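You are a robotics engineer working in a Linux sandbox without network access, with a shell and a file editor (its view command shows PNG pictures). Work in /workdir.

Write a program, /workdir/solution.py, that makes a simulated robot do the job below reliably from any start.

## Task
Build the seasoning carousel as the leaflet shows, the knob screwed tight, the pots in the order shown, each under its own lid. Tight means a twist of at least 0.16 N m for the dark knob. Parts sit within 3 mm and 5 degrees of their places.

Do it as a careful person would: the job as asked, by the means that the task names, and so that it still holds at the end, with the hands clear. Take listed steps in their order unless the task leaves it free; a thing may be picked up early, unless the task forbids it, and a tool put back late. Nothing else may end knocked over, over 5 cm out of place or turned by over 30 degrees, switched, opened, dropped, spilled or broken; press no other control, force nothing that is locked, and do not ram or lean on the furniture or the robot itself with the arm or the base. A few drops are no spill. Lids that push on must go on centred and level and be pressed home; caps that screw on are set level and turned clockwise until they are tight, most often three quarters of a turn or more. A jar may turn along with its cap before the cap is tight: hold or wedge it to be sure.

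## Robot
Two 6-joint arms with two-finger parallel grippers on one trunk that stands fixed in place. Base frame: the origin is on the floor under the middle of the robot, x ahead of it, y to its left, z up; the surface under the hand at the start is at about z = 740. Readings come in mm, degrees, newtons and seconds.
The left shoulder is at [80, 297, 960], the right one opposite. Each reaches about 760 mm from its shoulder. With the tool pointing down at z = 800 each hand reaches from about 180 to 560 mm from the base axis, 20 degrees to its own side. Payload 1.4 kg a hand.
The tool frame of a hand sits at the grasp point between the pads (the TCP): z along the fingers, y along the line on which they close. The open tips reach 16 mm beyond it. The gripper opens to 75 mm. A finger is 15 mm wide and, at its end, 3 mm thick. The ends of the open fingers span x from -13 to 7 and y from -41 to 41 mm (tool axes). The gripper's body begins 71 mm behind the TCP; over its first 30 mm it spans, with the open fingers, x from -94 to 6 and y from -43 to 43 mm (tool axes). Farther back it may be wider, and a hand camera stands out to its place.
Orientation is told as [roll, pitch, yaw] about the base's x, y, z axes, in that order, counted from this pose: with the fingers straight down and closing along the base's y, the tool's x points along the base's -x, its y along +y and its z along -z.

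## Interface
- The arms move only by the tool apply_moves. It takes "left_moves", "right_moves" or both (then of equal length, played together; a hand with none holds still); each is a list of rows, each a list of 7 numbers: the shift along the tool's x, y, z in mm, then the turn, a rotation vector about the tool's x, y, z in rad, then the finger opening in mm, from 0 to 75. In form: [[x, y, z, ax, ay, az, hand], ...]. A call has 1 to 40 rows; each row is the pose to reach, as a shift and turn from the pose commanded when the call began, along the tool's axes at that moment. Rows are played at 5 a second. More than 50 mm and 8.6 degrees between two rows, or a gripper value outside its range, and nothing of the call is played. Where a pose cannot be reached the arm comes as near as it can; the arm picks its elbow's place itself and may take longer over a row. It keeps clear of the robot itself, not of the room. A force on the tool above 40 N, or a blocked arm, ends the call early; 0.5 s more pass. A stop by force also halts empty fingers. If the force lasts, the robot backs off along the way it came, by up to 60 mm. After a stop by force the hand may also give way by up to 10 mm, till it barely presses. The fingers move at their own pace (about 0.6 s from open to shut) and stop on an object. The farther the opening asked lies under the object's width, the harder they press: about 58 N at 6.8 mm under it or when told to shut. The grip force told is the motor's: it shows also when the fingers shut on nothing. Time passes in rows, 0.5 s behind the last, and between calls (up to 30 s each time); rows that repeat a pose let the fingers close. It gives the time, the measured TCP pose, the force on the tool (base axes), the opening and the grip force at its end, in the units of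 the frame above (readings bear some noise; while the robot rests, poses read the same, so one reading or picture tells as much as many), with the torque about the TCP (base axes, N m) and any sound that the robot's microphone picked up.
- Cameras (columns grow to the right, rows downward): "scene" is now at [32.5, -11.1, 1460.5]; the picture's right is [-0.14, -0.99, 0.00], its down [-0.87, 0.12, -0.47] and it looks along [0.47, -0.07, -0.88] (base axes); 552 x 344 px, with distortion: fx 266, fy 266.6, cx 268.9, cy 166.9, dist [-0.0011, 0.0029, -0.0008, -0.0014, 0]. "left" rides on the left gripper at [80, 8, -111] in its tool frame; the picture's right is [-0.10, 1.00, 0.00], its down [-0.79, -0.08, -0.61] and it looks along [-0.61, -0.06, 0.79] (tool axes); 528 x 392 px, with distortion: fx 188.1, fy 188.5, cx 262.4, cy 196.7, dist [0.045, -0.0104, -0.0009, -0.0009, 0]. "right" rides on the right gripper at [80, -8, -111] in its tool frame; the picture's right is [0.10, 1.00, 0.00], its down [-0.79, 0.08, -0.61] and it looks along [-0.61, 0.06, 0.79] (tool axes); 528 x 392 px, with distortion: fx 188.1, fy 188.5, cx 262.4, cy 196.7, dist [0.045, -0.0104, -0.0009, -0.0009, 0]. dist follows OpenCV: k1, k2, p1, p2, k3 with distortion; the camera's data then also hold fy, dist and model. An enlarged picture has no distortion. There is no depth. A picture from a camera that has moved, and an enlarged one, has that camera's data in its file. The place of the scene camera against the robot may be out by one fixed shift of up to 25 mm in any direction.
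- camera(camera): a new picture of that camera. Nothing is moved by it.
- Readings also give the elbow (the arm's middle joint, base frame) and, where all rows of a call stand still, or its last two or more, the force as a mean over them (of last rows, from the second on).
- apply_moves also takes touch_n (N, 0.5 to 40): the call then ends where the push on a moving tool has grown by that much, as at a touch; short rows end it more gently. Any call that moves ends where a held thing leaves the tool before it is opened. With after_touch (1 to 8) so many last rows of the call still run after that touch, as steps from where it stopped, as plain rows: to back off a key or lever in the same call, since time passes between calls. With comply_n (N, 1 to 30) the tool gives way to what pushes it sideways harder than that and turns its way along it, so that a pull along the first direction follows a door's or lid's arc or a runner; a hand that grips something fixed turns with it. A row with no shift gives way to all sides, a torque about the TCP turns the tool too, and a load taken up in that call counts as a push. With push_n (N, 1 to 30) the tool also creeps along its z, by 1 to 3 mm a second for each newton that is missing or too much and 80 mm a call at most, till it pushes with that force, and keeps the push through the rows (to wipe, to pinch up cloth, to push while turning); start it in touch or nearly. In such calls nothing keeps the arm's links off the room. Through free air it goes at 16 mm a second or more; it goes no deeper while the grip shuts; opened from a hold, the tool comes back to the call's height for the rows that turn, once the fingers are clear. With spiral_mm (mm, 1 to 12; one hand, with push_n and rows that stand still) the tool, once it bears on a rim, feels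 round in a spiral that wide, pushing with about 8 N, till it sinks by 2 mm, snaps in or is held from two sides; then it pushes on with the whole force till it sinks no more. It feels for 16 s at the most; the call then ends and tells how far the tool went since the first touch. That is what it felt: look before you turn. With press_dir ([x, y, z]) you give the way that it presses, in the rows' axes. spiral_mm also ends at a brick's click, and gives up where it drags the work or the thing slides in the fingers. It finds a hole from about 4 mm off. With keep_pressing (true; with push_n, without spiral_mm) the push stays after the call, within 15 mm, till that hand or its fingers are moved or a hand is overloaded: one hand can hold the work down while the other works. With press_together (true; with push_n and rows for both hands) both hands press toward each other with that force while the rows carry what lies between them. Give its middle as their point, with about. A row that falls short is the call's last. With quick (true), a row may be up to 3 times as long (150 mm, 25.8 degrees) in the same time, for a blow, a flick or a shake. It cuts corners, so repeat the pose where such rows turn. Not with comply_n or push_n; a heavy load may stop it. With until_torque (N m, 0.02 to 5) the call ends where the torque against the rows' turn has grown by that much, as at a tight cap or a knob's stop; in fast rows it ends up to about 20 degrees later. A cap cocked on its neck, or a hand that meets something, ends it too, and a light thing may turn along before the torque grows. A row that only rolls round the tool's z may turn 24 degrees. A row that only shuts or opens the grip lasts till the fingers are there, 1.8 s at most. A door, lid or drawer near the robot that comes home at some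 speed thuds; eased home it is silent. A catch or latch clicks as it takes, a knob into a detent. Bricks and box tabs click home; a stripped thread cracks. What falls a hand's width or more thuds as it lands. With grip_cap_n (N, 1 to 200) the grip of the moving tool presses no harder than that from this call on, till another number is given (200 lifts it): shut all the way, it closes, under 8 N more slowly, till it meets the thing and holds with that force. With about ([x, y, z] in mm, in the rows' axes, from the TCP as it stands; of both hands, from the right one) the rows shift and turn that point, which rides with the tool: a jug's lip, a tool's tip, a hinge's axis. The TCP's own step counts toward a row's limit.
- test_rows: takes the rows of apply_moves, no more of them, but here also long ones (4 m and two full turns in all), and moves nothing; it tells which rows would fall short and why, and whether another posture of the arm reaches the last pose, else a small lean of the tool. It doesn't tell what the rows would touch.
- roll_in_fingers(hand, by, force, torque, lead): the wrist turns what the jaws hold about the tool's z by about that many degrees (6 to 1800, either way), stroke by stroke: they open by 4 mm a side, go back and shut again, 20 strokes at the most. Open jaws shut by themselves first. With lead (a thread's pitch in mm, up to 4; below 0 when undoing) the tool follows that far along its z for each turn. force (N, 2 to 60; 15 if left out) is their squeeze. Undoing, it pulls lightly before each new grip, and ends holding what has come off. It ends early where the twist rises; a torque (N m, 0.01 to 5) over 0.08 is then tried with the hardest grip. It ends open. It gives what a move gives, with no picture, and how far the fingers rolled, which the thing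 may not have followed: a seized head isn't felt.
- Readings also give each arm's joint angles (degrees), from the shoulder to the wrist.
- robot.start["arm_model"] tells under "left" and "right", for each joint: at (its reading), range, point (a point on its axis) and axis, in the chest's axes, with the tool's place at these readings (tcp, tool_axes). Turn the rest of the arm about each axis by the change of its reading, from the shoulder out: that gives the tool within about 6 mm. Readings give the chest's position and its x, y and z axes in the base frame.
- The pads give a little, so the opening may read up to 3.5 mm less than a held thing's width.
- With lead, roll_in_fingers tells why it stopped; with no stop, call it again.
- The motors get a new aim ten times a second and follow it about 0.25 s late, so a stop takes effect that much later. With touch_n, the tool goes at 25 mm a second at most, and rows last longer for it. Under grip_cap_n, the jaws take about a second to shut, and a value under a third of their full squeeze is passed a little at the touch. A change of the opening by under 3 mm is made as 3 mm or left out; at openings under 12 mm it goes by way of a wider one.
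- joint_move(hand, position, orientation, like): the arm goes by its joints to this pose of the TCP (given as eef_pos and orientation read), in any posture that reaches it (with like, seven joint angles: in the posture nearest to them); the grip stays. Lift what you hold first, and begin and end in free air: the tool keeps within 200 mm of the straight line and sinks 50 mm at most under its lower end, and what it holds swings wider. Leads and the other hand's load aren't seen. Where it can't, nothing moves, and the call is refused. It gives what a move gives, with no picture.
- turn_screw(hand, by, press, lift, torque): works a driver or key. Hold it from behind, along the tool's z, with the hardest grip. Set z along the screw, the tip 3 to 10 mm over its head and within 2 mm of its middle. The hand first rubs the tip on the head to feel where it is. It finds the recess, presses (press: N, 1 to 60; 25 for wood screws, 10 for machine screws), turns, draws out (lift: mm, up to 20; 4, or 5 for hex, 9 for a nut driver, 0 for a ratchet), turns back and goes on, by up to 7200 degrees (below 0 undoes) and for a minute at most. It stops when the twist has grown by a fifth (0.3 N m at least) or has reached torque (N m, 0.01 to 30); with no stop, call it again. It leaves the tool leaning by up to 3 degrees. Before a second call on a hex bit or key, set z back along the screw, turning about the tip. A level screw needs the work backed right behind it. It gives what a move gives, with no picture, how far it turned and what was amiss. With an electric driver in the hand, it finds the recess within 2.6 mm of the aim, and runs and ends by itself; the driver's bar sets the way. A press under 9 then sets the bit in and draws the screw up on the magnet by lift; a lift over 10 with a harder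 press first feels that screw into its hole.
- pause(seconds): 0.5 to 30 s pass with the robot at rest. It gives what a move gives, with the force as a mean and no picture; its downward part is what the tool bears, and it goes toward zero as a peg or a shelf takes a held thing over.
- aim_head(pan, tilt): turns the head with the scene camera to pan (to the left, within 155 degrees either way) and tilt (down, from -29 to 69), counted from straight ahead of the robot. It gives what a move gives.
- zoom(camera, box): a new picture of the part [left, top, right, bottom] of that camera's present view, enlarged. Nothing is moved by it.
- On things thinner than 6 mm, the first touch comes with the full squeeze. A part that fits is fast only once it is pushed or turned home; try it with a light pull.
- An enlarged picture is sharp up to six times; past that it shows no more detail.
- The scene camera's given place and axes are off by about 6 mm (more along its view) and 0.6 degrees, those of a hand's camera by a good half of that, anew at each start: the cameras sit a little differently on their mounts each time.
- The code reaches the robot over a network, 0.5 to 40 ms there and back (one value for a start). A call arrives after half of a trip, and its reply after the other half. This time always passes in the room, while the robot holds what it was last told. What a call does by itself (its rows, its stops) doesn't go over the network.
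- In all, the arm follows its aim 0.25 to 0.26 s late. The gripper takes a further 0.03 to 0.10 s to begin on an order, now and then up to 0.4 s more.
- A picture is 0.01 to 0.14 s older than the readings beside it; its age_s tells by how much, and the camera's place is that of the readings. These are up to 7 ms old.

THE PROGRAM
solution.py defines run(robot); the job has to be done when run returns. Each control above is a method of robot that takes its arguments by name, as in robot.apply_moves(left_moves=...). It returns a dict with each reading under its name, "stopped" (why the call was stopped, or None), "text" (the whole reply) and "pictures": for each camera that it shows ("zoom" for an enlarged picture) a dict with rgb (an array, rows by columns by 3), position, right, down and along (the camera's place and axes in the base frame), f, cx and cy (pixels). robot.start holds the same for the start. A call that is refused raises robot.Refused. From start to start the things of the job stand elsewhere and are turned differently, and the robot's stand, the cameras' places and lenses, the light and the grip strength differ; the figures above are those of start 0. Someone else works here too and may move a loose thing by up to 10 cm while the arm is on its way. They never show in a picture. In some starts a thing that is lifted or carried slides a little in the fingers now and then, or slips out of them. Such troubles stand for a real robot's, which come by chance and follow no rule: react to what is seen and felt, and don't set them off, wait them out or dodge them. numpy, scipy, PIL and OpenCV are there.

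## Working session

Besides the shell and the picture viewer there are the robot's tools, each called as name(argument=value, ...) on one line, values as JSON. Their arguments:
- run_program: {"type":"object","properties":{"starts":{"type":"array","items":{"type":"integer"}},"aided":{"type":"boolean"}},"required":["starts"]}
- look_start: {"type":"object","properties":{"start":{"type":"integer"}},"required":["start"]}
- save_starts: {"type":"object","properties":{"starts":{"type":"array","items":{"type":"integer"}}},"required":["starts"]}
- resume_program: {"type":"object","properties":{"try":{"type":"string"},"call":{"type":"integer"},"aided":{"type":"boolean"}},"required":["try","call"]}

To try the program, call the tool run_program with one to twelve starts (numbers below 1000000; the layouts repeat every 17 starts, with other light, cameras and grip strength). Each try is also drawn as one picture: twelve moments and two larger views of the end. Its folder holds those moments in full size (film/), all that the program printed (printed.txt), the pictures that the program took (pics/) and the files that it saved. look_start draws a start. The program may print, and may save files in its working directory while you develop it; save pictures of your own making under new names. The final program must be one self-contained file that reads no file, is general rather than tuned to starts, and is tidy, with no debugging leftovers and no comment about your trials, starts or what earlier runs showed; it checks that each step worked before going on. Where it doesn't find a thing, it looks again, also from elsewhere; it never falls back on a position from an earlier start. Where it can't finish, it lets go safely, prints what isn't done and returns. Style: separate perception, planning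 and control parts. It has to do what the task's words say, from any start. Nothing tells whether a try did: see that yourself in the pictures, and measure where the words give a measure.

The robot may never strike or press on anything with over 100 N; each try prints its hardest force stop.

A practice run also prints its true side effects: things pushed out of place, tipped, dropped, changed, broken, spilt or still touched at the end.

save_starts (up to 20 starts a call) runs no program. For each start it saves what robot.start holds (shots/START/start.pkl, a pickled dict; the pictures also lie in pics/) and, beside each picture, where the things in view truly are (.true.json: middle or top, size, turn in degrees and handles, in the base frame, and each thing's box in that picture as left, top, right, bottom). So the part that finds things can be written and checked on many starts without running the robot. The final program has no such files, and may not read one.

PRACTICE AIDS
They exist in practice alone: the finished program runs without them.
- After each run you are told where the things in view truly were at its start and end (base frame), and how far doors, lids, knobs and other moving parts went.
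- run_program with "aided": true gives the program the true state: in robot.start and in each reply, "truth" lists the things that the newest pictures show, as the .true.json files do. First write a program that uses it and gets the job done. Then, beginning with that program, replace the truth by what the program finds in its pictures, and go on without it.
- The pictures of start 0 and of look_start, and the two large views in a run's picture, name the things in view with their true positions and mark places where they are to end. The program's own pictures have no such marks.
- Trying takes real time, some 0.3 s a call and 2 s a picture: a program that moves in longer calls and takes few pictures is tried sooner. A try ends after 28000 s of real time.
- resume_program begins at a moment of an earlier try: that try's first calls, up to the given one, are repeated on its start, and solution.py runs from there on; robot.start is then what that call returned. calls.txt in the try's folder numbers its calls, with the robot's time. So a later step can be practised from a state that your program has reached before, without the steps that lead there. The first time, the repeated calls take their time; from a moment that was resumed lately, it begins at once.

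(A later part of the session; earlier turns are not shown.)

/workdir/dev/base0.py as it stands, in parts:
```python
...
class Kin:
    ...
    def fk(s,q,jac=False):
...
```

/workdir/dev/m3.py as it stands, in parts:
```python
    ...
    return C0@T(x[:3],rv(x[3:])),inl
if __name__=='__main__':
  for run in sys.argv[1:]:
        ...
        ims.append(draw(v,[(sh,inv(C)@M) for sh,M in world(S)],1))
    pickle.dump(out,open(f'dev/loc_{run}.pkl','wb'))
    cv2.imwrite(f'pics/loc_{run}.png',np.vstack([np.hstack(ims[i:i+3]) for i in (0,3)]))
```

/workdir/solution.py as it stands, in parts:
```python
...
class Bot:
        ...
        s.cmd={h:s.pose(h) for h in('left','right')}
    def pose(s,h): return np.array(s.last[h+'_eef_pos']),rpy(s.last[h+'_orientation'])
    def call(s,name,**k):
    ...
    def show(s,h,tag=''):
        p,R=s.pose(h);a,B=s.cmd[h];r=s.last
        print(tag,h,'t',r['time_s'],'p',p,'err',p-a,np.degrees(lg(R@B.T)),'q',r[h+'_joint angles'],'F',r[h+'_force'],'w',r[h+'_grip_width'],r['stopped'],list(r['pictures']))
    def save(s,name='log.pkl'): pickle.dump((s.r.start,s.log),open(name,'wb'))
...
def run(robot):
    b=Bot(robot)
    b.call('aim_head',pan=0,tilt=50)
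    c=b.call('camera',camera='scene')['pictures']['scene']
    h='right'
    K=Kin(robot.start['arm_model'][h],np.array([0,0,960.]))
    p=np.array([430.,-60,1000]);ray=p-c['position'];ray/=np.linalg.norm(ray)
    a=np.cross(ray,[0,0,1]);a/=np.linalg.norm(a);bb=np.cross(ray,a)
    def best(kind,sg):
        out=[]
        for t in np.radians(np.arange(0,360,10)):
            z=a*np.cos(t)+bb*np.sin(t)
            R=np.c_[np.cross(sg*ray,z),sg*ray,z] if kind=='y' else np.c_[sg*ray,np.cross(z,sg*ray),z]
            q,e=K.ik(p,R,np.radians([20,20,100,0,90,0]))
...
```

View /workdir/pics/a.png

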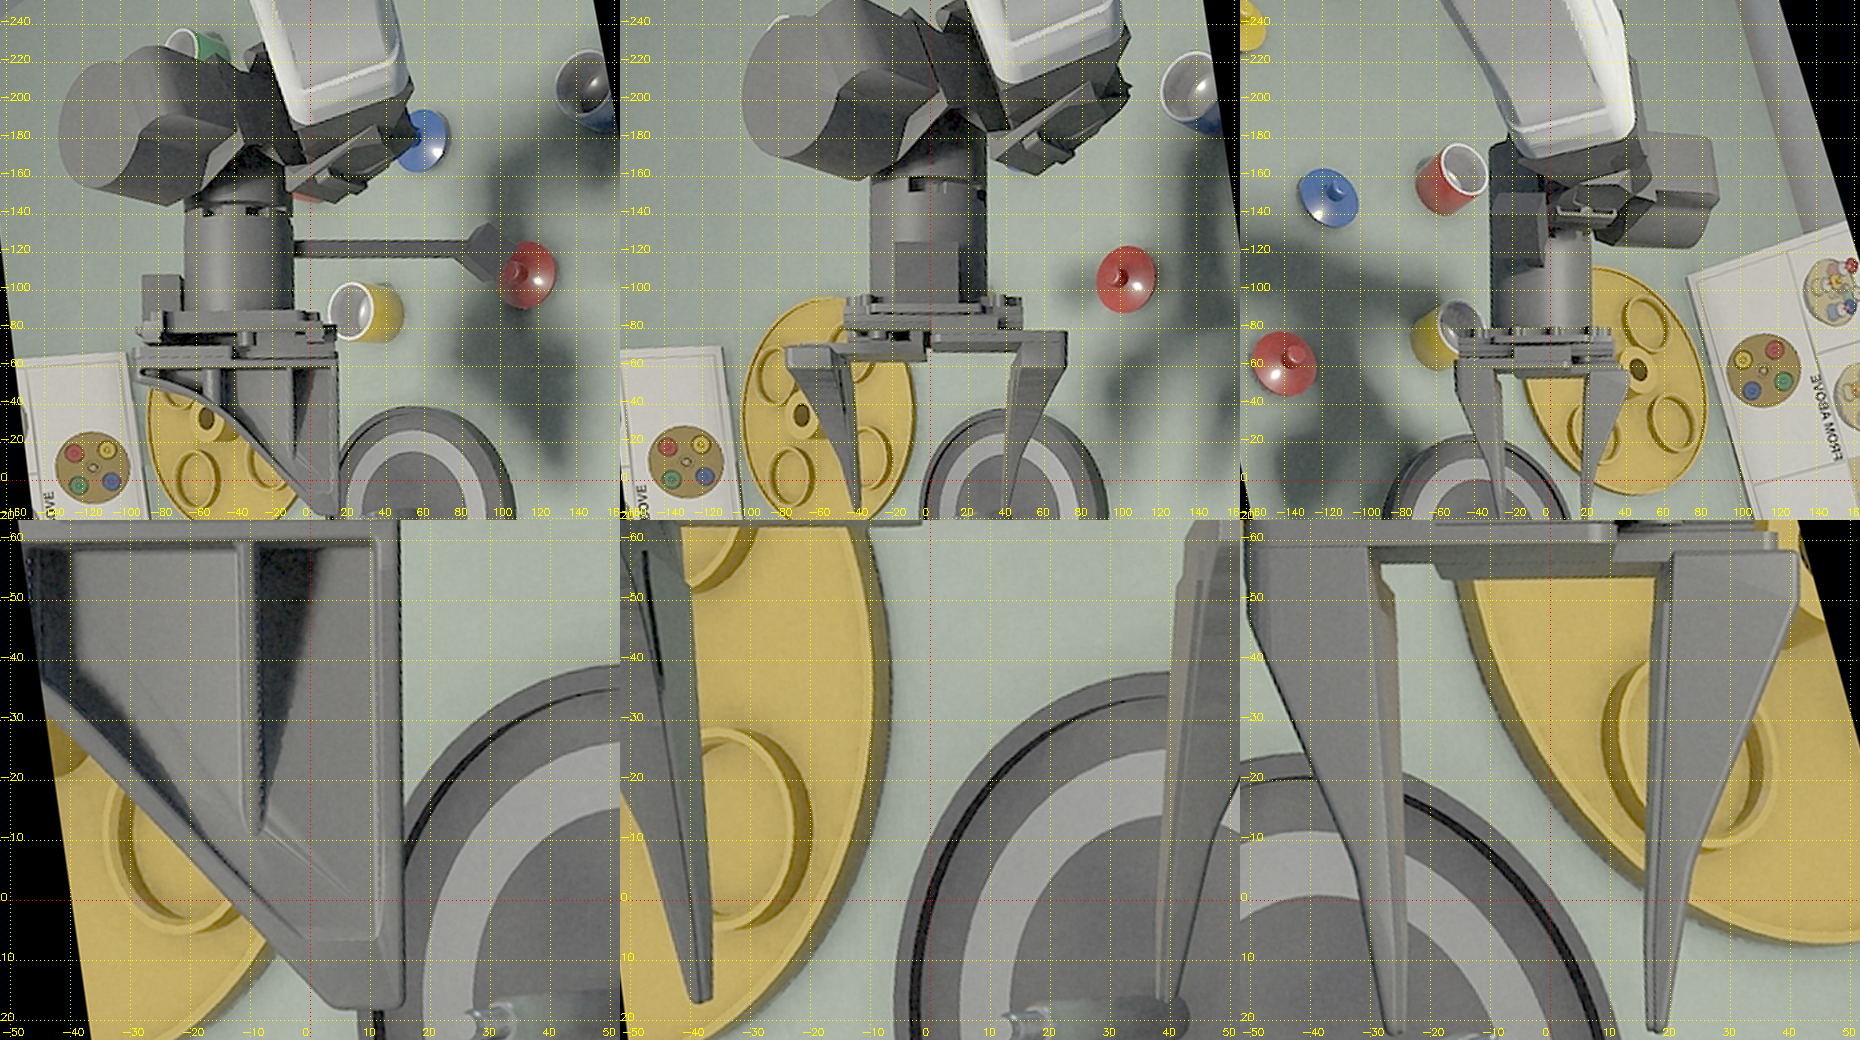

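```bash
cd /workdir
cat > src/a_geometry.py <<'EOF'
"""Builds the seasoning carousel: bush, cage, balls, platter, knob, pots and lids.

The file has five parts: geometry, perception, planning, control and the job.
Lengths are in mm, angles in rad unless a name says otherwise; poses are 4x4 matrices.
"""
import itertools

import cv2
import numpy as np

# =====================================================================================
# Geometry: rigid motions and the shapes of the parts and of the hand
# =====================================================================================

DEG = np.pi / 180
UP = np.array([0.0, 0.0, 1.0])
TOOL_DOWN = np.diag([-1.0, 1.0, -1.0])
HANDS = ("left", "right")


def rotation(vector):
    return cv2.Rodrigues(np.asarray(vector, float).reshape(3))[0]


def rotation_vector(matrix):
    skew = 0.5 * np.array([matrix[2, 1] - matrix[1, 2], matrix[0, 2] - matrix[2, 0],
                           matrix[1, 0] - matrix[0, 1]])
    sine, cosine = np.linalg.norm(skew), 0.5 * (np.trace(matrix) - 1)
    if cosine < -0.9:
        return cv2.Rodrigues(np.ascontiguousarray(matrix))[0].ravel()
    return skew * (np.arctan2(sine, cosine) / sine if sine > 1e-9 else 1.0)


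def pose(position=(0, 0, 0), axes=None):
    result = np.eye(4)
    result[:3, 3] = position
    if axes is not None:
        u, _, vt = np.linalg.svd(axes)
        result[:3, :3] = u @ vt
    return result


def upright(position, yaw=0.0):
    return pose(position, rotation(UP * yaw))


def inverse(a):
    result = np.eye(4)
    result[:3, :3] = a[:3, :3].T
    result[:3, 3] = -a[:3, :3].T @ a[:3, 3]
    return result


def apply(a, points):
    return np.asarray(points, float) @ a[:3, :3].T + a[:3, 3]


def shifted(a, shift):
    """The pose moved by a shift along the room's axes."""
    result = a.copy()
    result[:3, 3] += shift
    return result


def turned(a, vector, pivot):
    """The pose turned about a point by a rotation vector along the room's axes."""
    turn = rotation(vector)
    return pose(pivot + turn @ (a[:3, 3] - pivot), turn @ a[:3, :3])


def nudged(a, twist):
    """The pose changed by a small shift and turn along its own axes."""
    return a @ pose(twist[:3], rotation(twist[3:]))


def twist_between(a, b):
    step = inverse(a) @ b
    return np.r_[step[:3, 3], rotation_vector(step[:3, :3])]


def blend(a, b, share):
    return nudged(a, twist_between(a, b) * share)


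def unit(vectors):
    return vectors / (np.linalg.norm(vectors, axis=-1, keepdims=True) + 1e-12)


def wrap(angle, period=2 * np.pi):
    return (angle + period / 2) % period - period / 2


def yaw_of(a):
    return np.arctan2(a[1, 0], a[0, 0])


def tilt_of(a):
    return np.arccos(np.clip(a[2, 2], -1, 1))


def ring(radius, count, first=0.0):
    angles = first + np.arange(count) * 2 * np.pi / count
    return radius * np.c_[np.cos(angles), np.sin(angles)]


def leaning(azimuth, lean):
    """Tool axes with level jaws and the fingers tipped from straight down toward an azimuth."""
    return rotation(UP * azimuth) @ rotation([0, -lean, 0]) @ TOOL_DOWN


class Shape:
    """A turned part, with its origin in the middle of its foot.

    tubes (x, y, inner radius, outer radius, bottom, top) make up its volume; circles
    (x, y, radius, z) and walls (x, y, radius, bottom, top) are the edges that show.
    """

    def __init__(self, tubes, circles=(), walls=(), sphere=0.0, period=None):
        def centred(rows, width):
            return np.array([(0,) * (width - len(row)) + tuple(row) for row in rows],
                            float).reshape(-1, width)
        self.tubes, self.circles, self.walls = centred(tubes, 6), centred(circles, 4), centred(walls, 5)
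        self.sphere, self.period = sphere, period
        self.radius = max(self.tubes[:, 3].max(), sphere)
        self.height = max(self.tubes[:, 5].max(), 2 * sphere)

    def hides(self, points, eye, slack=0.5):
        """Which points (in the part's frame) the part hides from an eye."""
        x, y, inner, outer, bottom, top = self.tubes.T[:, :, None]
        ray = eye - points
        rise = np.where(np.abs(ray[:, 2]) < 1e-6, 1e-6, ray[:, 2])
        a, b = (bottom + slack - points[:, 2]) / rise, (top - slack - points[:, 2]) / rise
        enter, leave = np.clip(np.minimum(a, b), 0, 1), np.clip(np.maximum(a, b), 0, 1)
        px, py, dx, dy = points[:, 0] - x, points[:, 1] - y, ray[:, 0], ray[:, 1]
        nearest = np.clip(-(px * dx + py * dy) / (dx * dx + dy * dy + 1e-9), enter, leave)
        least, first, last = (np.hypot(px + dx * t, py + dy * t) for t in (nearest, enter, leave))
        hit = (leave > enter) & (least < outer - slack) & (np.maximum(first, last) > inner + slack * (inner > 0))
        return hit.any(axis=0)

    def outline(self, eye, step):
        """Points and directions of the edges that show from an eye, about a step apart."""
        points, directions = [], []
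        if self.sphere:
            middle = UP * self.sphere
            distance = max(np.linalg.norm(eye - middle), 1.5 * self.sphere)
            toward = unit(eye - middle)
            side = unit(np.cross(toward, [0.3, 1.0, 0.1]))
            plane = np.array([side, np.cross(toward, side)])
            around = ring(1, int(np.clip(2 * np.pi * self.sphere / step, 14, 48)))
            sine = self.sphere / distance
            return (middle + self.sphere * (toward * sine + np.sqrt(1 - sine ** 2) * around @ plane),
                    around[:, ::-1] * [-1, 1] @ plane)
        for x, y, radius, z in self.circles:
            around = ring(1, int(np.clip(2 * np.pi * radius / step, 8, 72)))
            points.append(np.c_[around * radius + (x, y), np.full(len(around), z)])
            directions.append(np.c_[-around[:, 1], around[:, 0], np.zeros(len(around))])
        for x, y, radius, bottom, top in self.walls:
            distance = np.hypot(eye[0] - x, eye[1] - y)
            if distance < 1.1 * radius:
                continue
            heights = np.linspace(bottom, top, int(np.clip((top - bottom) / step, 2, 20)) + 2)[1:-1]
            for side in (-1, 1):
                angle = np.arctan2(eye[1] - y, eye[0] - x) + side * np.arccos(radius / distance)
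                foot = (x + radius * np.cos(angle), y + radius * np.sin(angle), 0)
                points.append(foot + heights[:, None] * UP)
                directions.append(np.tile(UP * side, (len(heights), 1)))
        points, directions = np.vstack(points), np.vstack(directions)
        shows = ~self.hides(points, eye)
        return points[shows], directions[shows]

    def distance(self, points):
        """How far points (in the part's frame) are outside the part; below zero inside it."""
        if self.sphere:
            return np.linalg.norm(points - UP * self.sphere, axis=-1) - self.sphere
        result = np.inf
        for x, y, inner, outer, bottom, top in self.tubes:
            radius = np.hypot(points[..., 0] - x, points[..., 1] - y)
            across = np.maximum(radius - outer, inner - radius) if inner > 15 else radius - outer
            along = np.maximum(points[..., 2] - top, bottom - points[..., 2])
            outside = np.hypot(np.maximum(across, 0), np.maximum(along, 0))
            result = np.minimum(result, outside + np.minimum(np.maximum(across, along), 0))
        return result


HOLES = ring(58.0, 8)
POCKETS = ring(66.0, 4, np.pi / 4)
SHAPES = {
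    "base": Shape(tubes=[(0, 85, 0, 12), (79, 85, 0, 16.3), (0, 6, 0, 69), (0, 4, 0, 85)],
                  circles=[(85, 0), (85, 16.3), (79, 16.3), (50, 12), (66, 12)],
                  walls=[(85, 0, 16), (6, 14, 68)]),
    "bush": Shape(tubes=[(0, 16, 0, 5), (6.3, 10, 0, 52)],
                  circles=[(16, 0), (16, 5), (8.8, 53), (6.3, 53)], walls=[(10, 5, 51)]),
    "cage": Shape(tubes=[(0, 75, 0, 7), (10.35, 16, 0, 23)],
                  circles=[(75, 0), (75, 7), (16, 23), (10.35, 23)] + [(x, y, 10.4, 5.6) for x, y in HOLES],
                  walls=[(16, 7, 23)], period=np.pi / 4),
    "ball": Shape(tubes=[(0, 8.5, 3, 17)], sphere=10.0),
    "platter": Shape(tubes=[(0, 105, 0, 6), (102, 105, 0, 9), (10.4, 21, 0, 32)]
                     + [(x, y, 23.5, 27, 0, 13) for x, y in POCKETS],
                     circles=[(105, 0), (105, 9), (102, 9), (21, 32), (10.4, 32), (21, 6)]
                     + [(x, y, r, z) for x, y in POCKETS for r, z in ((23.5, 12), (27, 6))],
                     walls=[(21, 6, 32)], period=np.pi / 2),
    "knob": Shape(tubes=[(0, 14.5, 0, 30), (0, 10, 0, 34)],
                  circles=[(14.5, 0), (14.5, 30), (9, 34)], walls=[(14.5, 0, 30)]),
    "pot": Shape(tubes=[(0, 22.4, 0, 4), (20.1, 22.4, 0, 42)],
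                 circles=[(22.4, 0), (22.4, 42), (20.1, 42)], walls=[(22.4, 0, 42)]),
    "lid": Shape(tubes=[(0, 19, 0, 6), (0, 24, 6, 9), (0, 15, 6, 11), (0, 7.4, 0, 27.5)],
                 circles=[(24, 6.3), (24, 8.6), (6.4, 27.7)], walls=[(7.4, 14, 26)]),
}

CAMERA_SIDE = {"left": 8.0, "right": -8.0}
# One finger, as (x, distance from its pad, z) along the tool's axes.
FINGER = np.array([(6, 0, 16), (6, 3, 16), (-5, 0, 16), (-5, 3, 16), (6, 8, -7), (-26, 0, -7), (-26, 7, -7),
                   (-50, 0, -32), (-50, 15, -32), (6, 26, -50), (6, 0, -62), (6, 27, -62), (-50, 0, -62),
                   (-50, 27, -62)], float)
FINGER_HEEL = np.array([(x, y, z) for x, z in ((-50, -32), (-94, -53), (-94, -62), (-50, -62))
                        for y in (0, 27)], float)


def box_corners(xs, ys, zs):
    return np.array(list(itertools.product(xs, ys, zs)), float)


def hand_pieces(hand, opening):
    """Convex pieces of the hand, each as its corners along the tool's axes; the camera comes last."""
    pieces = [piece * [1, side, 1] + [0, side * opening / 2, 0]
              for side in (-1, 1) for piece in (FINGER, FINGER_HEEL)]
    pieces.append(box_corners((-94, 6), (-46, 46), (-60, -85)))
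    pieces.append(np.array([(x - 44, y, z) for x, y in ring(33, 8) for z in (-85, -170)]))
    side = CAMERA_SIDE[hand]
    pieces.append(box_corners((-15, 78), (side - 8, side + 8), (-114, -124)))
    pieces.append(np.array([(x, side + y, z) for x, z in ((87, -102), (103, -119), (89, -133), (73, -117))
                            for y in (-17, 17)], float))
    return pieces
EOF
cat > src/b_fit.py <<'EOF'


# =====================================================================================
# Perception: pictures, edge fitting, finding the parts and reading the leaflet
# =====================================================================================

class Body:
    """Something with a pose, given against a parent or the room, and how loosely that is known."""

    def __init__(self, local, parent=None, name="", kind=None, colour=None):
        self.local, self.parent, self.name, self.kind, self.colour = local, parent, name, kind, colour
        self.shape = SHAPES.get(kind)

    @property
    def pose(self):
        return self.local if self.parent is None else self.parent.pose @ self.local

    @property
    def position(self):
        return self.pose[:3, 3]

    def lineage(self):
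        return [self] + (self.parent.lineage() if self.parent else [])

    def attach(self, parent):
        self.local = self.pose if parent is None else inverse(parent.pose) @ self.pose
        self.parent = parent


class View:
    """A picture, the body of the camera that took it, and the pixels that the robot covers."""

    def __init__(self, picture, camera):
        self.camera = camera
        self.image = picture["rgb"].astype(np.float32)
        self.height, self.width = self.image.shape[:2]
        self.focal = np.array([picture["f"], picture.get("fy", picture["f"])], float)
        self.centre = np.array([picture["cx"], picture["cy"]], float)
        self.distortion = picture.get("dist")
        self.covered = np.zeros((self.height, self.width), np.uint8)
        self._edges = None

    def project(self, points):
        """Pixels of points given along the camera's axes."""
        xy = points[..., :2] / np.maximum(points[..., 2:], 5.0)
        if self.distortion is not None:
            k1, k2, p1, p2 = self.distortion[:4]
            x, y = np.clip(xy[..., 0], -4, 4), np.clip(xy[..., 1], -4, 4)
            r2 = np.minimum(x * x + y * y, 4.0)
            gain = 1 + k1 * r2 + k2 * r2 * r2
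            xy = np.stack([x * gain + 2 * p1 * x * y + p2 * (r2 + 2 * x * x),
                           y * gain + p1 * (r2 + 2 * y * y) + 2 * p2 * x * y], axis=-1)
        return xy * self.focal + self.centre

    def pixels(self, points):
        """Pixels of points given in the room."""
        return self.project(apply(inverse(self.camera.pose), points))

    def mm_per_pixel(self, point):
        return max(apply(inverse(self.camera.pose), point)[2], 20.0) / self.focal[0]

    def shows(self, pixels, margin=4):
        inside = ((pixels >= margin) & (pixels < (self.width - 1 - margin, self.height - 1 - margin))).all(axis=-1)
        column, row = np.moveaxis(np.where(inside[..., None], pixels + 0.5, 0).astype(int), -1, 0)
        return inside & (self.covered[row, column] == 0)

    def cover(self, corners, margin):
        """Marks the pixels of a convex piece of the robot, grown by a margin in mm."""
        local = apply(inverse(self.camera.pose), corners)
        if local[:, 2].max() < 10:
            return
        hull = cv2.convexHull(np.clip(self.project(local), -4000, 4000).astype(np.int32))
        grow = margin * self.focal[0] / max(np.median(local[:, 2]), 60.0)
        cv2.fillConvexPoly(self.covered, hull, 1)
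        cv2.polylines(self.covered, [hull], True, 1, int(2 * grow) + 3)

    def sample(self, image, pixels):
        flat = pixels.reshape(-1, pixels.shape[-2], 2).astype(np.float32)
        values = [cv2.remap(image, flat[k:k + 30000], None, cv2.INTER_LINEAR, borderMode=cv2.BORDER_REPLICATE)
                  for k in range(0, len(flat), 30000)]
        return np.concatenate(values).reshape(pixels.shape[:-1] + image.shape[2:])

    def match_edges(self, pixels, normals, reach):
        """Offset along each normal to the likeliest edge within reach, and that edge's contrast."""
        across = np.arange(-reach - 2, reach + 3)[None, :, None] * normals[:, None, :]
        tangents = normals[:, ::-1] * [-1, 1]
        profile = np.mean([self.sample(self.image, (pixels + k * tangents)[:, None, :] + across)
                           for k in (-2, -1, 0, 1, 2)], axis=0)
        slope = np.linalg.norm(profile[:, 2:] - profile[:, :-2], axis=2)
        contrast = slope[:, 1:-1] / (profile[:, 2:-2].mean(axis=2) + 15)
        peak = (slope[:, 1:-1] >= slope[:, :-2]) & (slope[:, 1:-1] > slope[:, 2:])
        offsets = np.arange(-reach, reach + 1)
        best = (np.minimum(contrast, 0.5) * peak * np.exp(-(offsets / reach) ** 2)).argmax(axis=1)
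        index = np.arange(len(pixels))
        before, at, after = (slope[index, best + k] for k in range(3))
        fine = np.clip(0.5 * (before - after) / (before - 2 * at + after - 1e-6), -0.5, 0.5)
        return offsets[best] + fine, contrast[index, best] * peak[index, best]

    def edge_field(self):
        """Per pixel: how edge-like it is, and its edge's normal as a doubled angle."""
        if self._edges is None:
            smooth = np.log(cv2.GaussianBlur(self.image, (0, 0), 1.1) + 12)
            gx, gy = cv2.Sobel(smooth, -1, 1, 0) / 8, cv2.Sobel(smooth, -1, 0, 1) / 8
            xx, yy, xy = (gx * gx).sum(axis=2), (gy * gy).sum(axis=2), (gx * gy).sum(axis=2)
            power = xx + yy
            gain = 1 / (power + 0.035 ** 2)
            field = np.dstack([(xx - yy) * gain, 2 * xy * gain]) * (self.covered == 0)[..., None]
            self._edges = cv2.GaussianBlur(field.astype(np.float32), (0, 0), 0.8)
        return self._edges


def visible_outline(view, body, others, spacing=5.0):
    """Points and directions (in the room) of a body's edges that the view should show."""
    place, eye = body.pose, view.camera.position
    middle = apply(place, UP * body.shape.height / 2)
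    scale = view.mm_per_pixel(middle)
    reach = 1.6 * max(body.shape.radius, body.shape.height) / scale
    pixel = view.pixels(middle)
    if (pixel < -reach).any() or (pixel > np.array([view.width, view.height]) + reach).any():
        return np.zeros((0, 3)), np.zeros((0, 3))
    points, directions = body.shape.outline(apply(inverse(place), eye), spacing * scale)
    points, directions = apply(place, points), directions @ place[:3, :3].T
    keep = view.shows(view.pixels(points)) & ((points - eye) @ view.camera.pose[:3, 2] > 20)
    sight = unit(middle - eye)
    for other in others:
        if other is body or not keep.any():
            continue
        offset = other.position - eye
        along = offset @ sight
        room = body.shape.radius + other.shape.radius + body.shape.height / 2 + other.shape.height
        if along < np.linalg.norm(middle - eye) + room and np.linalg.norm(offset - along * sight) < room:
            back = inverse(other.pose)
            keep &= ~other.shape.hides(apply(back, points), apply(back, eye))
    return points[keep], directions[keep]


class Fit:
    """Adjusts the poses of loose bodies till the edges of shapes lie on those in the pictures.

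    loose maps each adjustable body to the spread of its pose: six standard deviations
    along its own axes, or a covariance. A body carries its children along.
    """

    def __init__(self, views, bodies, loose, occluders=None, reaches=(6, 4, 3, 2, 2)):
        self.loose = list(loose)
        self.roots = [np.diag(s) if np.ndim(s) == 1 else np.linalg.cholesky(s + 1e-12 * np.eye(6))
                      for s in (np.asarray(loose[body], float) for body in self.loose)]
        self.start = [body.local.copy() for body in self.loose]
        self.state = np.zeros(6 * len(self.loose))
        self.covariance = np.eye(len(self.state))
        self.support, self.samples = {}, {}
        for reach in reaches:
            self._step(views, bodies, bodies if occluders is None else occluders, reach)

    def _rows(self, view, body, occluders, reach):
        points, directions = visible_outline(view, body, occluders)
        if len(points) < 4:
            return None
        pixels = view.pixels(points)
        normals = unit(view.pixels(points + 0.1 * directions) - pixels)[:, ::-1] * [1, -1]
        offsets, contrast = view.match_edges(pixels, normals, reach)
        pull = np.stack([((view.pixels(points + 0.1 * axis) - pixels) * normals).sum(axis=1) / 0.1
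                         for axis in np.eye(3)], axis=1)
        jacobian = np.zeros((len(points), len(self.state)))
        for k, mover in enumerate(self.loose):
            sign = (mover in body.lineage()) - (mover in view.camera.lineage())
            if sign:
                place = mover.pose
                twist = np.c_[pull @ place[:3, :3], np.cross(points - place[:3, 3], pull) @ place[:3, :3]]
                jacobian[:, 6 * k:6 * k + 6] = sign * twist @ self.roots[k]
        noise = np.hypot(0.9, 0.4 * np.linalg.norm(pull, axis=1))
        return jacobian, offsets, np.clip((contrast - 0.05) / 0.12, 0, 1), noise

    def _step(self, views, bodies, occluders, reach):
        found = [(body, rows) for view in views for body in bodies
                 for rows in [self._rows(view, body, occluders, reach)] if rows]
        self.support, self.samples = {}, {}
        if not found:
            return
        jacobian, offsets, trust, noise = (np.concatenate(column) for column in zip(*(rows for _, rows in found)))
        change, weights = np.zeros(len(self.state)), trust / noise ** 2
        for _ in range(4):
            information = jacobian.T @ (jacobian * weights[:, None]) + np.eye(len(self.state))
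            change = np.linalg.solve(information, jacobian.T @ (weights * offsets) - self.state)
            misfit = offsets - jacobian @ change
            weights = trust / noise ** 2 / (1 + (misfit / (0.25 * reach + 0.3 * noise)) ** 2) ** 2
        self.state += change
        self.covariance = np.linalg.inv(information)
        for k, body in enumerate(self.loose):
            body.local = nudged(self.start[k], self.roots[k] @ self.state[6 * k:6 * k + 6])
        agrees = (np.abs(misfit) < noise) * trust
        at = 0
        for body, rows in found:
            count = len(rows[1])
            self.samples[body] = self.samples.get(body, 0) + count
            self.support[body] = self.support.get(body, 0) + agrees[at:at + count].sum()
            at += count

    def agreement(self, *bodies):
        """The share of the bodies' edge points (all, if none is named) that lie on edges."""
        bodies = bodies or list(self.samples)
        total = sum(self.samples.get(body, 0) for body in bodies)
        return sum(self.support.get(body, 0) for body in bodies) / max(total, 12)

    def spread(self, body):
        """The covariance of a loose body's pose along its own axes."""
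        k = self.loose.index(body)
        return self.roots[k] @ self.covariance[6 * k:6 * k + 6, 6 * k:6 * k + 6] @ self.roots[k].T

    def undo(self):
        for body, start in zip(self.loose, self.start):
            body.local = start


def edge_scores(view, points, directions, motions):
    """How well edge points fit the picture after each of some rigid motions (n x 4 x 4, in the room)."""
    seen = inverse(view.camera.pose) @ motions
    moved = np.einsum("nij,kj->nki", seen[:, :3, :3], points) + seen[:, None, :3, 3]
    pixels = view.project(moved)
    tangents = unit(view.project(moved + 0.1 * np.einsum("nij,kj->nki", seen[:, :3, :3], directions)) - pixels)
    field = view.sample(view.edge_field(), pixels)
    tx, ty = tangents[..., 0], tangents[..., 1]
    along = field[..., 0] * (ty * ty - tx * tx) - field[..., 1] * 2 * tx * ty
    shows = view.shows(pixels, 1)
    return (np.maximum(along, -0.1) * shows).sum(axis=1) / np.maximum(shows.sum(axis=1), 0.6 * len(points))
EOF
cat > dev/tools.py <<'EOF'
import pickle,json,sys,time,glob,os
exec(''.join(open(f).read() for f in sorted(glob.glob('/workdir/src/*.py'))))
np.set_printoptions(precision=2,suppress=True,linewidth=200)
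def cam_pose(p): return pose(p['position'],np.c_[p['right'],p['down'],p['along']])
def read_pose(r,h):
    a,b,c=np.radians(r[h+'_orientation'])
    return pose(r[h+'_eef_pos'],rotation([0,0,c])@rotation([0,b,0])@rotation([a,0,0])@TOOL_DOWN)
def load(run):
    st,log=pickle.load(open(f'runs/{run}/log.pkl','rb'))
    out=[];last=st
    for n,k,r in log:
        if 'time_s' in r: last=r
        for c,p in r['pictures'].items(): out.append((k.get('camera',c),c,p,last))
    return st,out
def draw(v,bodies,scale=1.5,gamma=0.6,spacing=2.5):
    im=(255*(v.image/255.)**gamma).astype(np.uint8)[...,::-1].copy()
    im[v.covered>0,0]=np.minimum(im[v.covered>0,0].astype(int)+50,255)
    im=cv2.resize(im,None,fx=scale,fy=scale,interpolation=cv2.INTER_CUBIC)
    for b in bodies:
        P,_=visible_outline(v,b,bodies,spacing)
        for x,y in v.pixels(P): cv2.circle(im,(int(((x+.5)*scale-.5)*16),int(((y+.5)*scale-.5)*16)),11,(255,0,255),-1,cv2.LINE_AA,4)
    return im
def mosaic(ims,cols,out):
    h=max(i.shape[0] for i in ims);w=max(i.shape[1] for i in ims)
    ims=[np.pad(i,((0,h-i.shape[0]),(0,w-i.shape[1]),(0,0))) for i in ims]
    while len(ims)%cols: ims.append(np.zeros_like(ims[0]))
    cv2.imwrite(out,np.vstack([np.hstack(ims[i:i+cols]) for i in range(0,len(ims),cols)]))
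OB2=[('bush',391.8,19.8,0),('cage',686.5,155.3,18.1),('platter',740.4,-167,-89.3),('base',555.1,-50,0),('knob',683.7,290.8,0)]+[('ball',x,y,0) for x,y in((352,83),(358,231),(457,107),(548,117),(401,229),(449,415),(481,348),(614,295))]+[('pot',x,y,0) for x,y in((600,-344),(698,-484),(340,-307),(560,-213))]+[('lid',x,y,0) for x,y in((425,-205),(546,-542),(492,-333),(447,-475))]
def map2(): return [Body(upright((x,y,740),a*DEG),kind=k,name=k) for k,x,y,a in OB2]
EOF
cat > dev/m6.py <<'EOF'
from tools import *
def localize(v,tool,B,wide):
    if wide:
        o=[visible_outline(v,b,[],8) for b in B];P=np.vstack([a for a,_ in o]);D=np.vstack([a for _,a in o])
        k=np.random.default_rng(0).permutation(len(P))[:200];P,D=P[k],D[k]
        eye=v.camera.pose;best=np.zeros(3)
        for span,st in(((8,8,6),(.8,.8,2)),((.8,.8,1.5),(.3,.3,.5))):
            G=best+np.array(list(itertools.product(*[np.arange(-a,a+.01,b) for a,b in zip(span,st)])))*DEG
            M=np.array([eye@pose(axes=rotation(g))@inverse(eye) for g in G]);s=edge_scores(v,P,D,M);best=G[s.argmax()];Mb=M[s.argmax()]
        tool.local=inverse(Mb)@tool.local
    return Fit([v],B,{tool:[15,15,15,.05,.05,.05]},reaches=(12,9,6,4,3,2,2) if wide else (5,3,2,2))
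if __name__=='__main__':
  for run in sys.argv[1:]:
    st,V=load(run);out=[];ims=[];E={};t0=time.time()
    for h,c,p,r in V:
        if c not in HANDS or abs(r[h+'_orientation'][1])>50: continue
        rd=read_pose(r,h);tool=Body(rd@E.get(h,np.eye(4)));cam=Body(inverse(rd)@cam_pose(p),tool);v=View(p,cam)
        for pc in hand_pieces(h,r[h+'_grip_width'])[:-2]: v.cover(apply(tool.pose,pc),4)
        B=map2();f=localize(v,tool,B,'009' not in run or h not in E)
        if f.agreement()>.5: E[h]=inverse(rd)@tool.pose
        tw=twist_between(rd,tool.pose)
        if '009' in run: print(h,'%.2f'%f.agreement(),rd[:3,3],tool.position-rd[:3,3],tw[3:]/DEG,np.sqrt(np.diag(f.spread(tool)))[:3])
        else: print('%.2f'%f.agreement(),end=' ')
        out.append((h,r[h+'_joint angles'],rd,tool.pose,f.agreement(),f.spread(tool),cam.local))
        ims.append(draw(v,B,1.3))
    print(time.time()-t0)
    pickle.dump((st['arm_model'],out),open(f'dev/loc_{run}.pkl','wb'))
    mosaic([ims[0],ims[-1]],2,'pics/a.png')
EOF
python3 dev/m6.py 009_start2 007_start2 008_start2 008_start19
```

```text
right 0.86 [ 502.2 -110.5  879.1] [7.37 2.45 5.85] [ 1.2  -1.75  1.82] [0.16 0.19 0.13]
right 0.87 [ 502.  -110.4  879.1] [7.4  2.37 5.75] [ 1.18 -1.76  1.82] [0.16 0.19 0.13]
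right 0.86 [ 501.9 -110.4  879. ] [7.37 2.4  5.71] [ 1.19 -1.76  1.81] [0.16 0.19 0.13]
right 0.86 [ 501.9 -110.4  878.9] [7.34 2.43 5.69] [ 1.2  -1.79  1.81] [0.16 0.19 0.13]
right 0.88 [ 501.6 -110.7  878.4] [7.37 2.24 5.51] [ 1.19 -1.77  1.81] [0.16 0.19 0.13]
right 0.87 [ 501.5 -110.7  878.3] [7.39 2.26 5.51] [ 1.2  -1.77  1.81] [0.16 0.19 0.13]
right 0.87 [ 501.1 -110.8  878.2] [7.46 2.25 5.06] [ 1.19 -1.76  1.81] [0.16 0.19 0.13]
right 0.86 [ 501.3 -110.2  874.9] [7.5  2.38 5.39] [ 1.19 -1.75  1.82] [0.15 0.19 0.12]
right 0.85 [ 501.3 -110.1  874.5] [7.51 2.31 5.43] [ 1.18 -1.78  1.82] [0.16 0.19 0.13]
right 0.85 [ 498.2 -110.6  870.9] [7.19 2.27 4.63] [ 1.16 -1.72  1.82] [0.15 0.18 0.12]
right 0.86 [ 498.6 -111.4  870.5] [7.28 3.47 5.  ] [ 1.18 -1.8   1.75] [0.15 0.18 0.12]
right 0.86 [ 500.4 -109.4  872.8] [7.35 2.32 5.09] [ 1.16 -1.75  1.8 ] [0.15 0.18 0.12]
right 0.86 [ 500.6 -109.9  873. ] [7.21 3.28 5.12] [ 1.12 -1.75  1.73] [0.15 0.18 0.12]
right 0.86 [ 500.  -108.4  872.7] [7.4  2.35 5.24] [ 1.15 -1.75  1.81] [0.15 0.18 0.12]
right 0.87 [ 489.6 -108.8  863.6] [7.25 2.2  4.41] [ 1.07 -1.7   1.76] [0.14 0.19 0.12]
right 0.85 [499.6 -99.1 873.7] [6.39 4.4  5.58] [ 1.14 -1.83  1.49] [0.15 0.18 0.12]
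right 0.85 [ 503.7 -111.3  869.9] [6.82 4.06 5.41] [ 1.2  -1.79  1.51] [0.15 0.18 0.13]
right 0.84 [ 495.2 -115.9  864.6] [6.49 4.57 4.4 ] [ 1.18 -1.69  1.47] [0.15 0.18 0.12]
right 0.84 [ 486.6 -110.6  861.6] [7.46 2.42 4.38] [ 1.12 -1.75  1.78] [0.15 0.18 0.12]
right 0.87 [ 503.6 -111.2  883.2] [6.44 5.09 5.02] [ 1.01 -1.83  1.5 ] [0.16 0.2  0.13]
right 0.84 [ 505.9 -103.   877.5] [6.45 4.67 5.46] [ 1.26 -1.69  1.48] [0.15 0.18 0.13]
right 0.84 [ 488.9 -109.3  859.3] [6.78 3.72 4.83] [ 1.16 -1.66  1.53] [0.14 0.18 0.12]
right 0.86 [ 504.9 -104.3  876.2] [8.07 2.47 5.9 ] [ 1.06 -2.06  1.83] [0.16 0.19 0.13]
right 0.86 [ 483.4 -106.1  861.2] [7.57 2.36 3.95] [ 1.16 -1.73  1.82] [0.15 0.18 0.12]
2.5000369548797607
0.84 0.81 0.82 0.83 0.85 0.81 3.2246041297912598
0.80 0.86 0.80 0.80 0.79 0.83 0.83 0.84 0.84 0.89 0.79 0.85 0.84 0.80 0.78 0.79 0.76 0.83 0.79 0.76 0.82 0.76 0.75 0.78 0.78 0.79 0.74 0.77 15.501079797744751
0.77 0.82 0.78 0.77 0.76 0.81 0.77 0.80 0.81 0.82 0.79 0.82 0.79 0.79 0.22 0.79 0.76 0.82 0.55 0.75 0.83 0.72 0.74 0.76 0.75 0.77 0.78 0.76 15.511993408203125
```

View /workdir/pics/a.png

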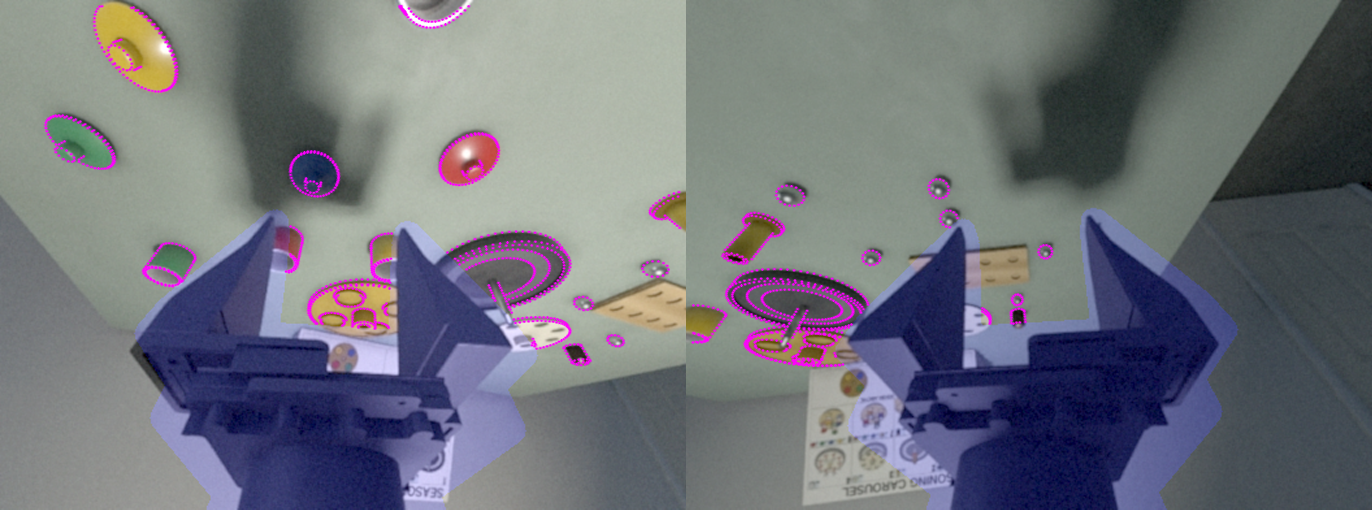

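```bash
cd /workdir; cat > dev/m7.py <<'EOF'
from tools import *
from base0 import Kin
def feats(K,q,rd,which):
    p,R,J,P=K.fk(q,True);A=J[3:].T
    Jt=np.vstack([R.T@J[:3],R.T@J[3:]])
    def world(point): return np.vstack([np.hstack([R.T,R.T@np.array([np.cross(e,p-point) for e in np.eye(3)]).T]),np.hstack([np.zeros((3,3)),R.T])])
    cols=[];sig=[];names=[]
    def add(M,s,n): cols.append(M);sig.extend(s);names.extend([n]*len(s))
    add(Jt,[3*DEG]*6,'off')
    add(np.eye(6),[4,4,4]+[(.4 if 'toolrot' not in which else 3)*DEG]*3,'tool')
    if 'base' in which: add(world(P[0]),[5,5,5]+[1*DEG]*3,'base')
    if 'sag' in which:
        # gravity torque with rough masses
        pts=[(P[1]+P[2])/2,(P[2]+P[3])/2,P[3],P[4],p-R[:,2]*90-R[:,0]*44];m=[1.4,1.0,.45,.4,.7];first=[1,2,2,3,5]
        tau=np.array([sum(mm*9.81e-3*A[j]@np.cross(c-P[j],-UP) for c,mm,f in zip(pts,m,first) if j<=f) for j in range(6)])
        add((Jt*tau)[:,1:],np.array([.2,.2,.5,.5,.5])*DEG,'sag')
    if 'gain' in which: add(Jt*(q-np.radians([15,30,85,45,90,0])),[.02]*6,'gain')
    if 'link' in which:
        for j in range(1,6):
            add(world(P[j])@np.kron(np.eye(2),np.c_[A[j],unit(np.cross(A[j],P[j]-P[j-1]+[1e-3,0,0])),np.cross(A[j],unit(np.cross(A[j],P[j]-P[j-1]+[1e-3,0,0])))]),[1,1,1]+[.3*DEG]*3,'link')
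    return np.hstack(cols),np.array(sig),names
data={}
for run in ('007_start2','008_start2','009_start2','008_start19'):
    am,out=pickle.load(open(f'dev/loc_{run}.pkl','rb'))
    for h,q,rd,tr,ag,cov,_ in out[::6 if '009' in run else 1]:
        if ag>.7: data.setdefault((run.split('_')[1],h),[]).append((Kin(am[h],np.array([0,0,960.])),np.radians(np.array(q)[[0,1,3,4,5,6]]),rd,twist_between(rd,tr),cov))
for which in ([],['toolrot'],['base'],['base','toolrot'],['base','sag'],['base','gain'],['base','sag','toolrot'],['base','sag','gain','toolrot'],['base','sag','link','toolrot']):
    print(which)
    for key,D in data.items():
        Fs=[feats(K,q,rd,which) for K,q,rd,_,_ in D];sig=Fs[0][1]
        Ws=[]
        for (K,q,rd,y,cov),(F,_,_) in zip(D,Fs):
            Ws.append(np.linalg.inv(cov+np.diag(np.array([.4,.4,.4,.08*DEG,.08*DEG,.08*DEG])**2)+(F[:,:6]*np.array([.12,0,0,0,.1,.1])*DEG)@(F[:,:6]*np.array([.12,0,0,0,.1,.1])*DEG).T))
        def solve(ix):
            H=np.diag(1/sig**2)+sum(Fs[i][0].T@Ws[i]@Fs[i][0] for i in ix)
            return np.linalg.solve(H,sum(Fs[i][0].T@Ws[i]@D[i][3] for i in ix))
        res=np.array([D[i][3]-Fs[i][0]@solve([j for j in range(len(D)) if j!=i]) for i in range(len(D))])
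        th=solve(range(len(D)));nm=Fs[0][2]
        print('  ',key,len(D),'loo rms',np.sqrt((res**2).mean(0))/np.r_[1,1,1,DEG,DEG,DEG])
        if which in(['base','sag','gain','toolrot'],['base','sag']):
            for n in dict.fromkeys(nm):
                t=th[[i for i,x in enumerate(nm) if x==n]]
                print('       ',n,t/(np.r_[1,1,1,DEG,DEG,DEG] if n in('tool','base') else .01 if n=='gain' else DEG))
EOF
python3 dev/m7.py
```

```text
[]
   ('start2', 'right') 22 loo rms [0.8 1.3 0.9 0.3 0.2 0.2]
   ('start2', 'left') 16 loo rms [8.5 6.8 4.9 0.4 1.4 0.1]
   ('start19', 'right') 14 loo rms [0.9 1.6 0.9 0.3 0.3 0.2]
   ('start19', 'left') 12 loo rms [5.1 7.5 2.  0.3 0.4 0.2]
['toolrot']
   ('start2', 'right') 22 loo rms [0.8 1.3 0.9 0.3 0.2 0.2]
   ('start2', 'left') 16 loo rms [8.5 6.8 4.9 0.4 1.4 0.1]
   ('start19', 'right') 14 loo rms [0.9 1.5 0.9 0.4 0.3 0.2]
   ('start19', 'left') 12 loo rms [5.1 7.4 1.9 0.4 0.4 0.2]
['base']
   ('start2', 'right') 22 loo rms [0.5 1.2 0.5 0.1 0.2 0.1]
   ('start2', 'left') 16 loo rms [8.  4.2 5.1 0.4 1.4 0.1]
   ('start19', 'right') 14 loo rms [0.5 1.2 0.5 0.2 0.2 0.1]
   ('start19', 'left') 12 loo rms [1.2 1.3 1.  0.1 0.1 0.1]
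['base', 'toolrot']
   ('start2', 'right') 22 loo rms [0.5 1.2 0.5 0.1 0.2 0.1]
   ('start2', 'left') 16 loo rms [8.  4.2 5.1 0.4 1.4 0.1]
   ('start19', 'right') 14 loo rms [0.5 1.2 0.5 0.2 0.2 0.1]
   ('start19', 'left') 12 loo rms [1.2 1.3 1.  0.1 0.1 0.1]
['base', 'sag']
   ('start2', 'right') 22 loo rms [0.5 1.2 0.5 0.1 0.1 0.1]
        off [ 0.1  0.5  0.3 -1.8  0.8  1.8]
        tool [-7.  -0.6  0.1  0.2 -0.2  0. ]
        base [-3.8 -0.1  0.5  0.1 -1.1  0. ]
        sag [ 0.  -0.   0.5  0.2  0. ]
   ('start2', 'left') 16 loo rms [7.6 3.3 5.5 0.3 1.6 0.2]
        off [ 0.9 -3.7  3.6 10.4  1.4 -2.5]
        tool [-4.8  3.9 -8.9 -0.4  0.3  0. ]
        base [ 19.2   0.8 -41.2   0.1  -0.4  -0.1]
        sag [ 0.3 -1.5  0.7  0.4  0. ]
   ('start19', 'right') 14 loo rms [0.5 1.2 0.6 0.2 0.1 0.1]
        off [ 0.2  0.6 -0.4 -1.8  0.9  1.5]
        tool [-1.1  2.8 -2.9 -0.1 -0.2  0. ]
        base [-4.4  1.   0.5  0.3 -1.1  0. ]
        sag [ 0.   0.1  0.3  0.2 -0. ]
   ('start19', 'left') 12 loo rms [1.3 1.3 1.  0.1 0.1 0.1]
        off [ 0.8  0.4 -1.5  5.9  1.2 -2. ]
        tool [ 0.2  2.6 -5.6 -0.2  0.   0. ]
        base [21.6  2.2 -7.6  0.4 -0.5 -0.1]
        sag [ 0.   0.2  0.3  0.1 -0. ]
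['base', 'gain']
   ('start2', 'right') 22 loo rms [0.5 1.1 0.6 0.1 0.1 0.1]
   ('start2', 'left') 16 loo rms [7.9 2.9 4.6 0.4 1.6 0.2]
   ('start19', 'right') 14 loo rms [0.5 1.2 0.6 0.2 0.1 0.1]
   ('start19', 'left') 12 loo rms [1.4 1.  0.9 0.1 0.2 0.1]
['base', 'sag', 'toolrot']
   ('start2', 'right') 22 loo rms [0.6 1.2 0.5 0.1 0.1 0.1]
   ('start2', 'left') 16 loo rms [7.6 3.3 5.5 0.3 1.6 0.2]
   ('start19', 'right') 14 loo rms [0.5 1.2 0.6 0.2 0.1 0.1]
   ('start19', 'left') 12 loo rms [1.3 1.3 1.  0.1 0.1 0.1]
['base', 'sag', 'gain', 'toolrot']
   ('start2', 'right') 22 loo rms [0.5 1.1 0.4 0.1 0.1 0.1]
        off [ 0.1 -0.3  0.7 -1.7  0.8  0.9]
        tool [-6.7 -0.   0.4  0.2 -0.2  0.9]
        base [-3.5 -0.1  1.1  0.1 -1.   0. ]
        sag [ 0.1 -0.1  0.4  0.1  0. ]
        gain [-0.2 -1.3 -0.2 -0.2 -1.5 -0.3]
   ('start2', 'left') 16 loo rms [8.  2.7 5.  0.4 1.6 0.3]
        off [ 0.7  9.7 13.4 -0.3  2.5 -1.7]
        tool [ 2.7  1.5 -1.8  0.5 -0.4  1.1]
        base [23.5 -1.4  2.3 -0.4 -0.4 -0.1]
        sag [-0.9 -2.4  7.8  0.2  0. ]
        gain [ 0.1  9.7 -1.9  8.6 -3.6 -1.6]
   ('start19', 'right') 14 loo rms [0.6 1.2 0.6 0.1 0.1 0.1]
        off [ 0.2 -0.4  0.1 -1.6  0.8  1.3]
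        tool [-1.1  2.8 -2.6 -0.  -0.3  0.2]
        base [-4.3  1.1  0.5  0.2 -1.   0. ]
        sag [ 0.1  0.   0.2  0.1 -0. ]
        gain [-0.1 -1.3 -0.2 -0.4 -1.8 -0.2]
   ('start19', 'left') 12 loo rms [1.3 0.9 0.9 0.1 0.1 0.1]
        off [ 0.9  1.6 -0.8  5.   1.2 -1.7]
        tool [-0.5  3.1 -5.1 -0.3 -0.1  0.3]
        base [20.4  2.7 -4.2  0.4 -0.6 -0.1]
        sag [-0.1  0.1  0.9  0.1 -0. ]
        gain [-0.9  0.6 -0.1  1.  -1.6  0. ]
['base', 'sag', 'link', 'toolrot']
   ('start2', 'right') 22 loo rms [0.5 1.2 0.5 0.1 0.1 0.1]
   ('start2', 'left') 16 loo rms [7.8 3.2 5.5 0.4 1.5 0.2]
   ('start19', 'right') 14 loo rms [0.6 1.2 0.6 0.2 0.1 0.1]
   ('start19', 'left') 12 loo rms [1.3 1.4 0.9 0.1 0.1 0.1]
```

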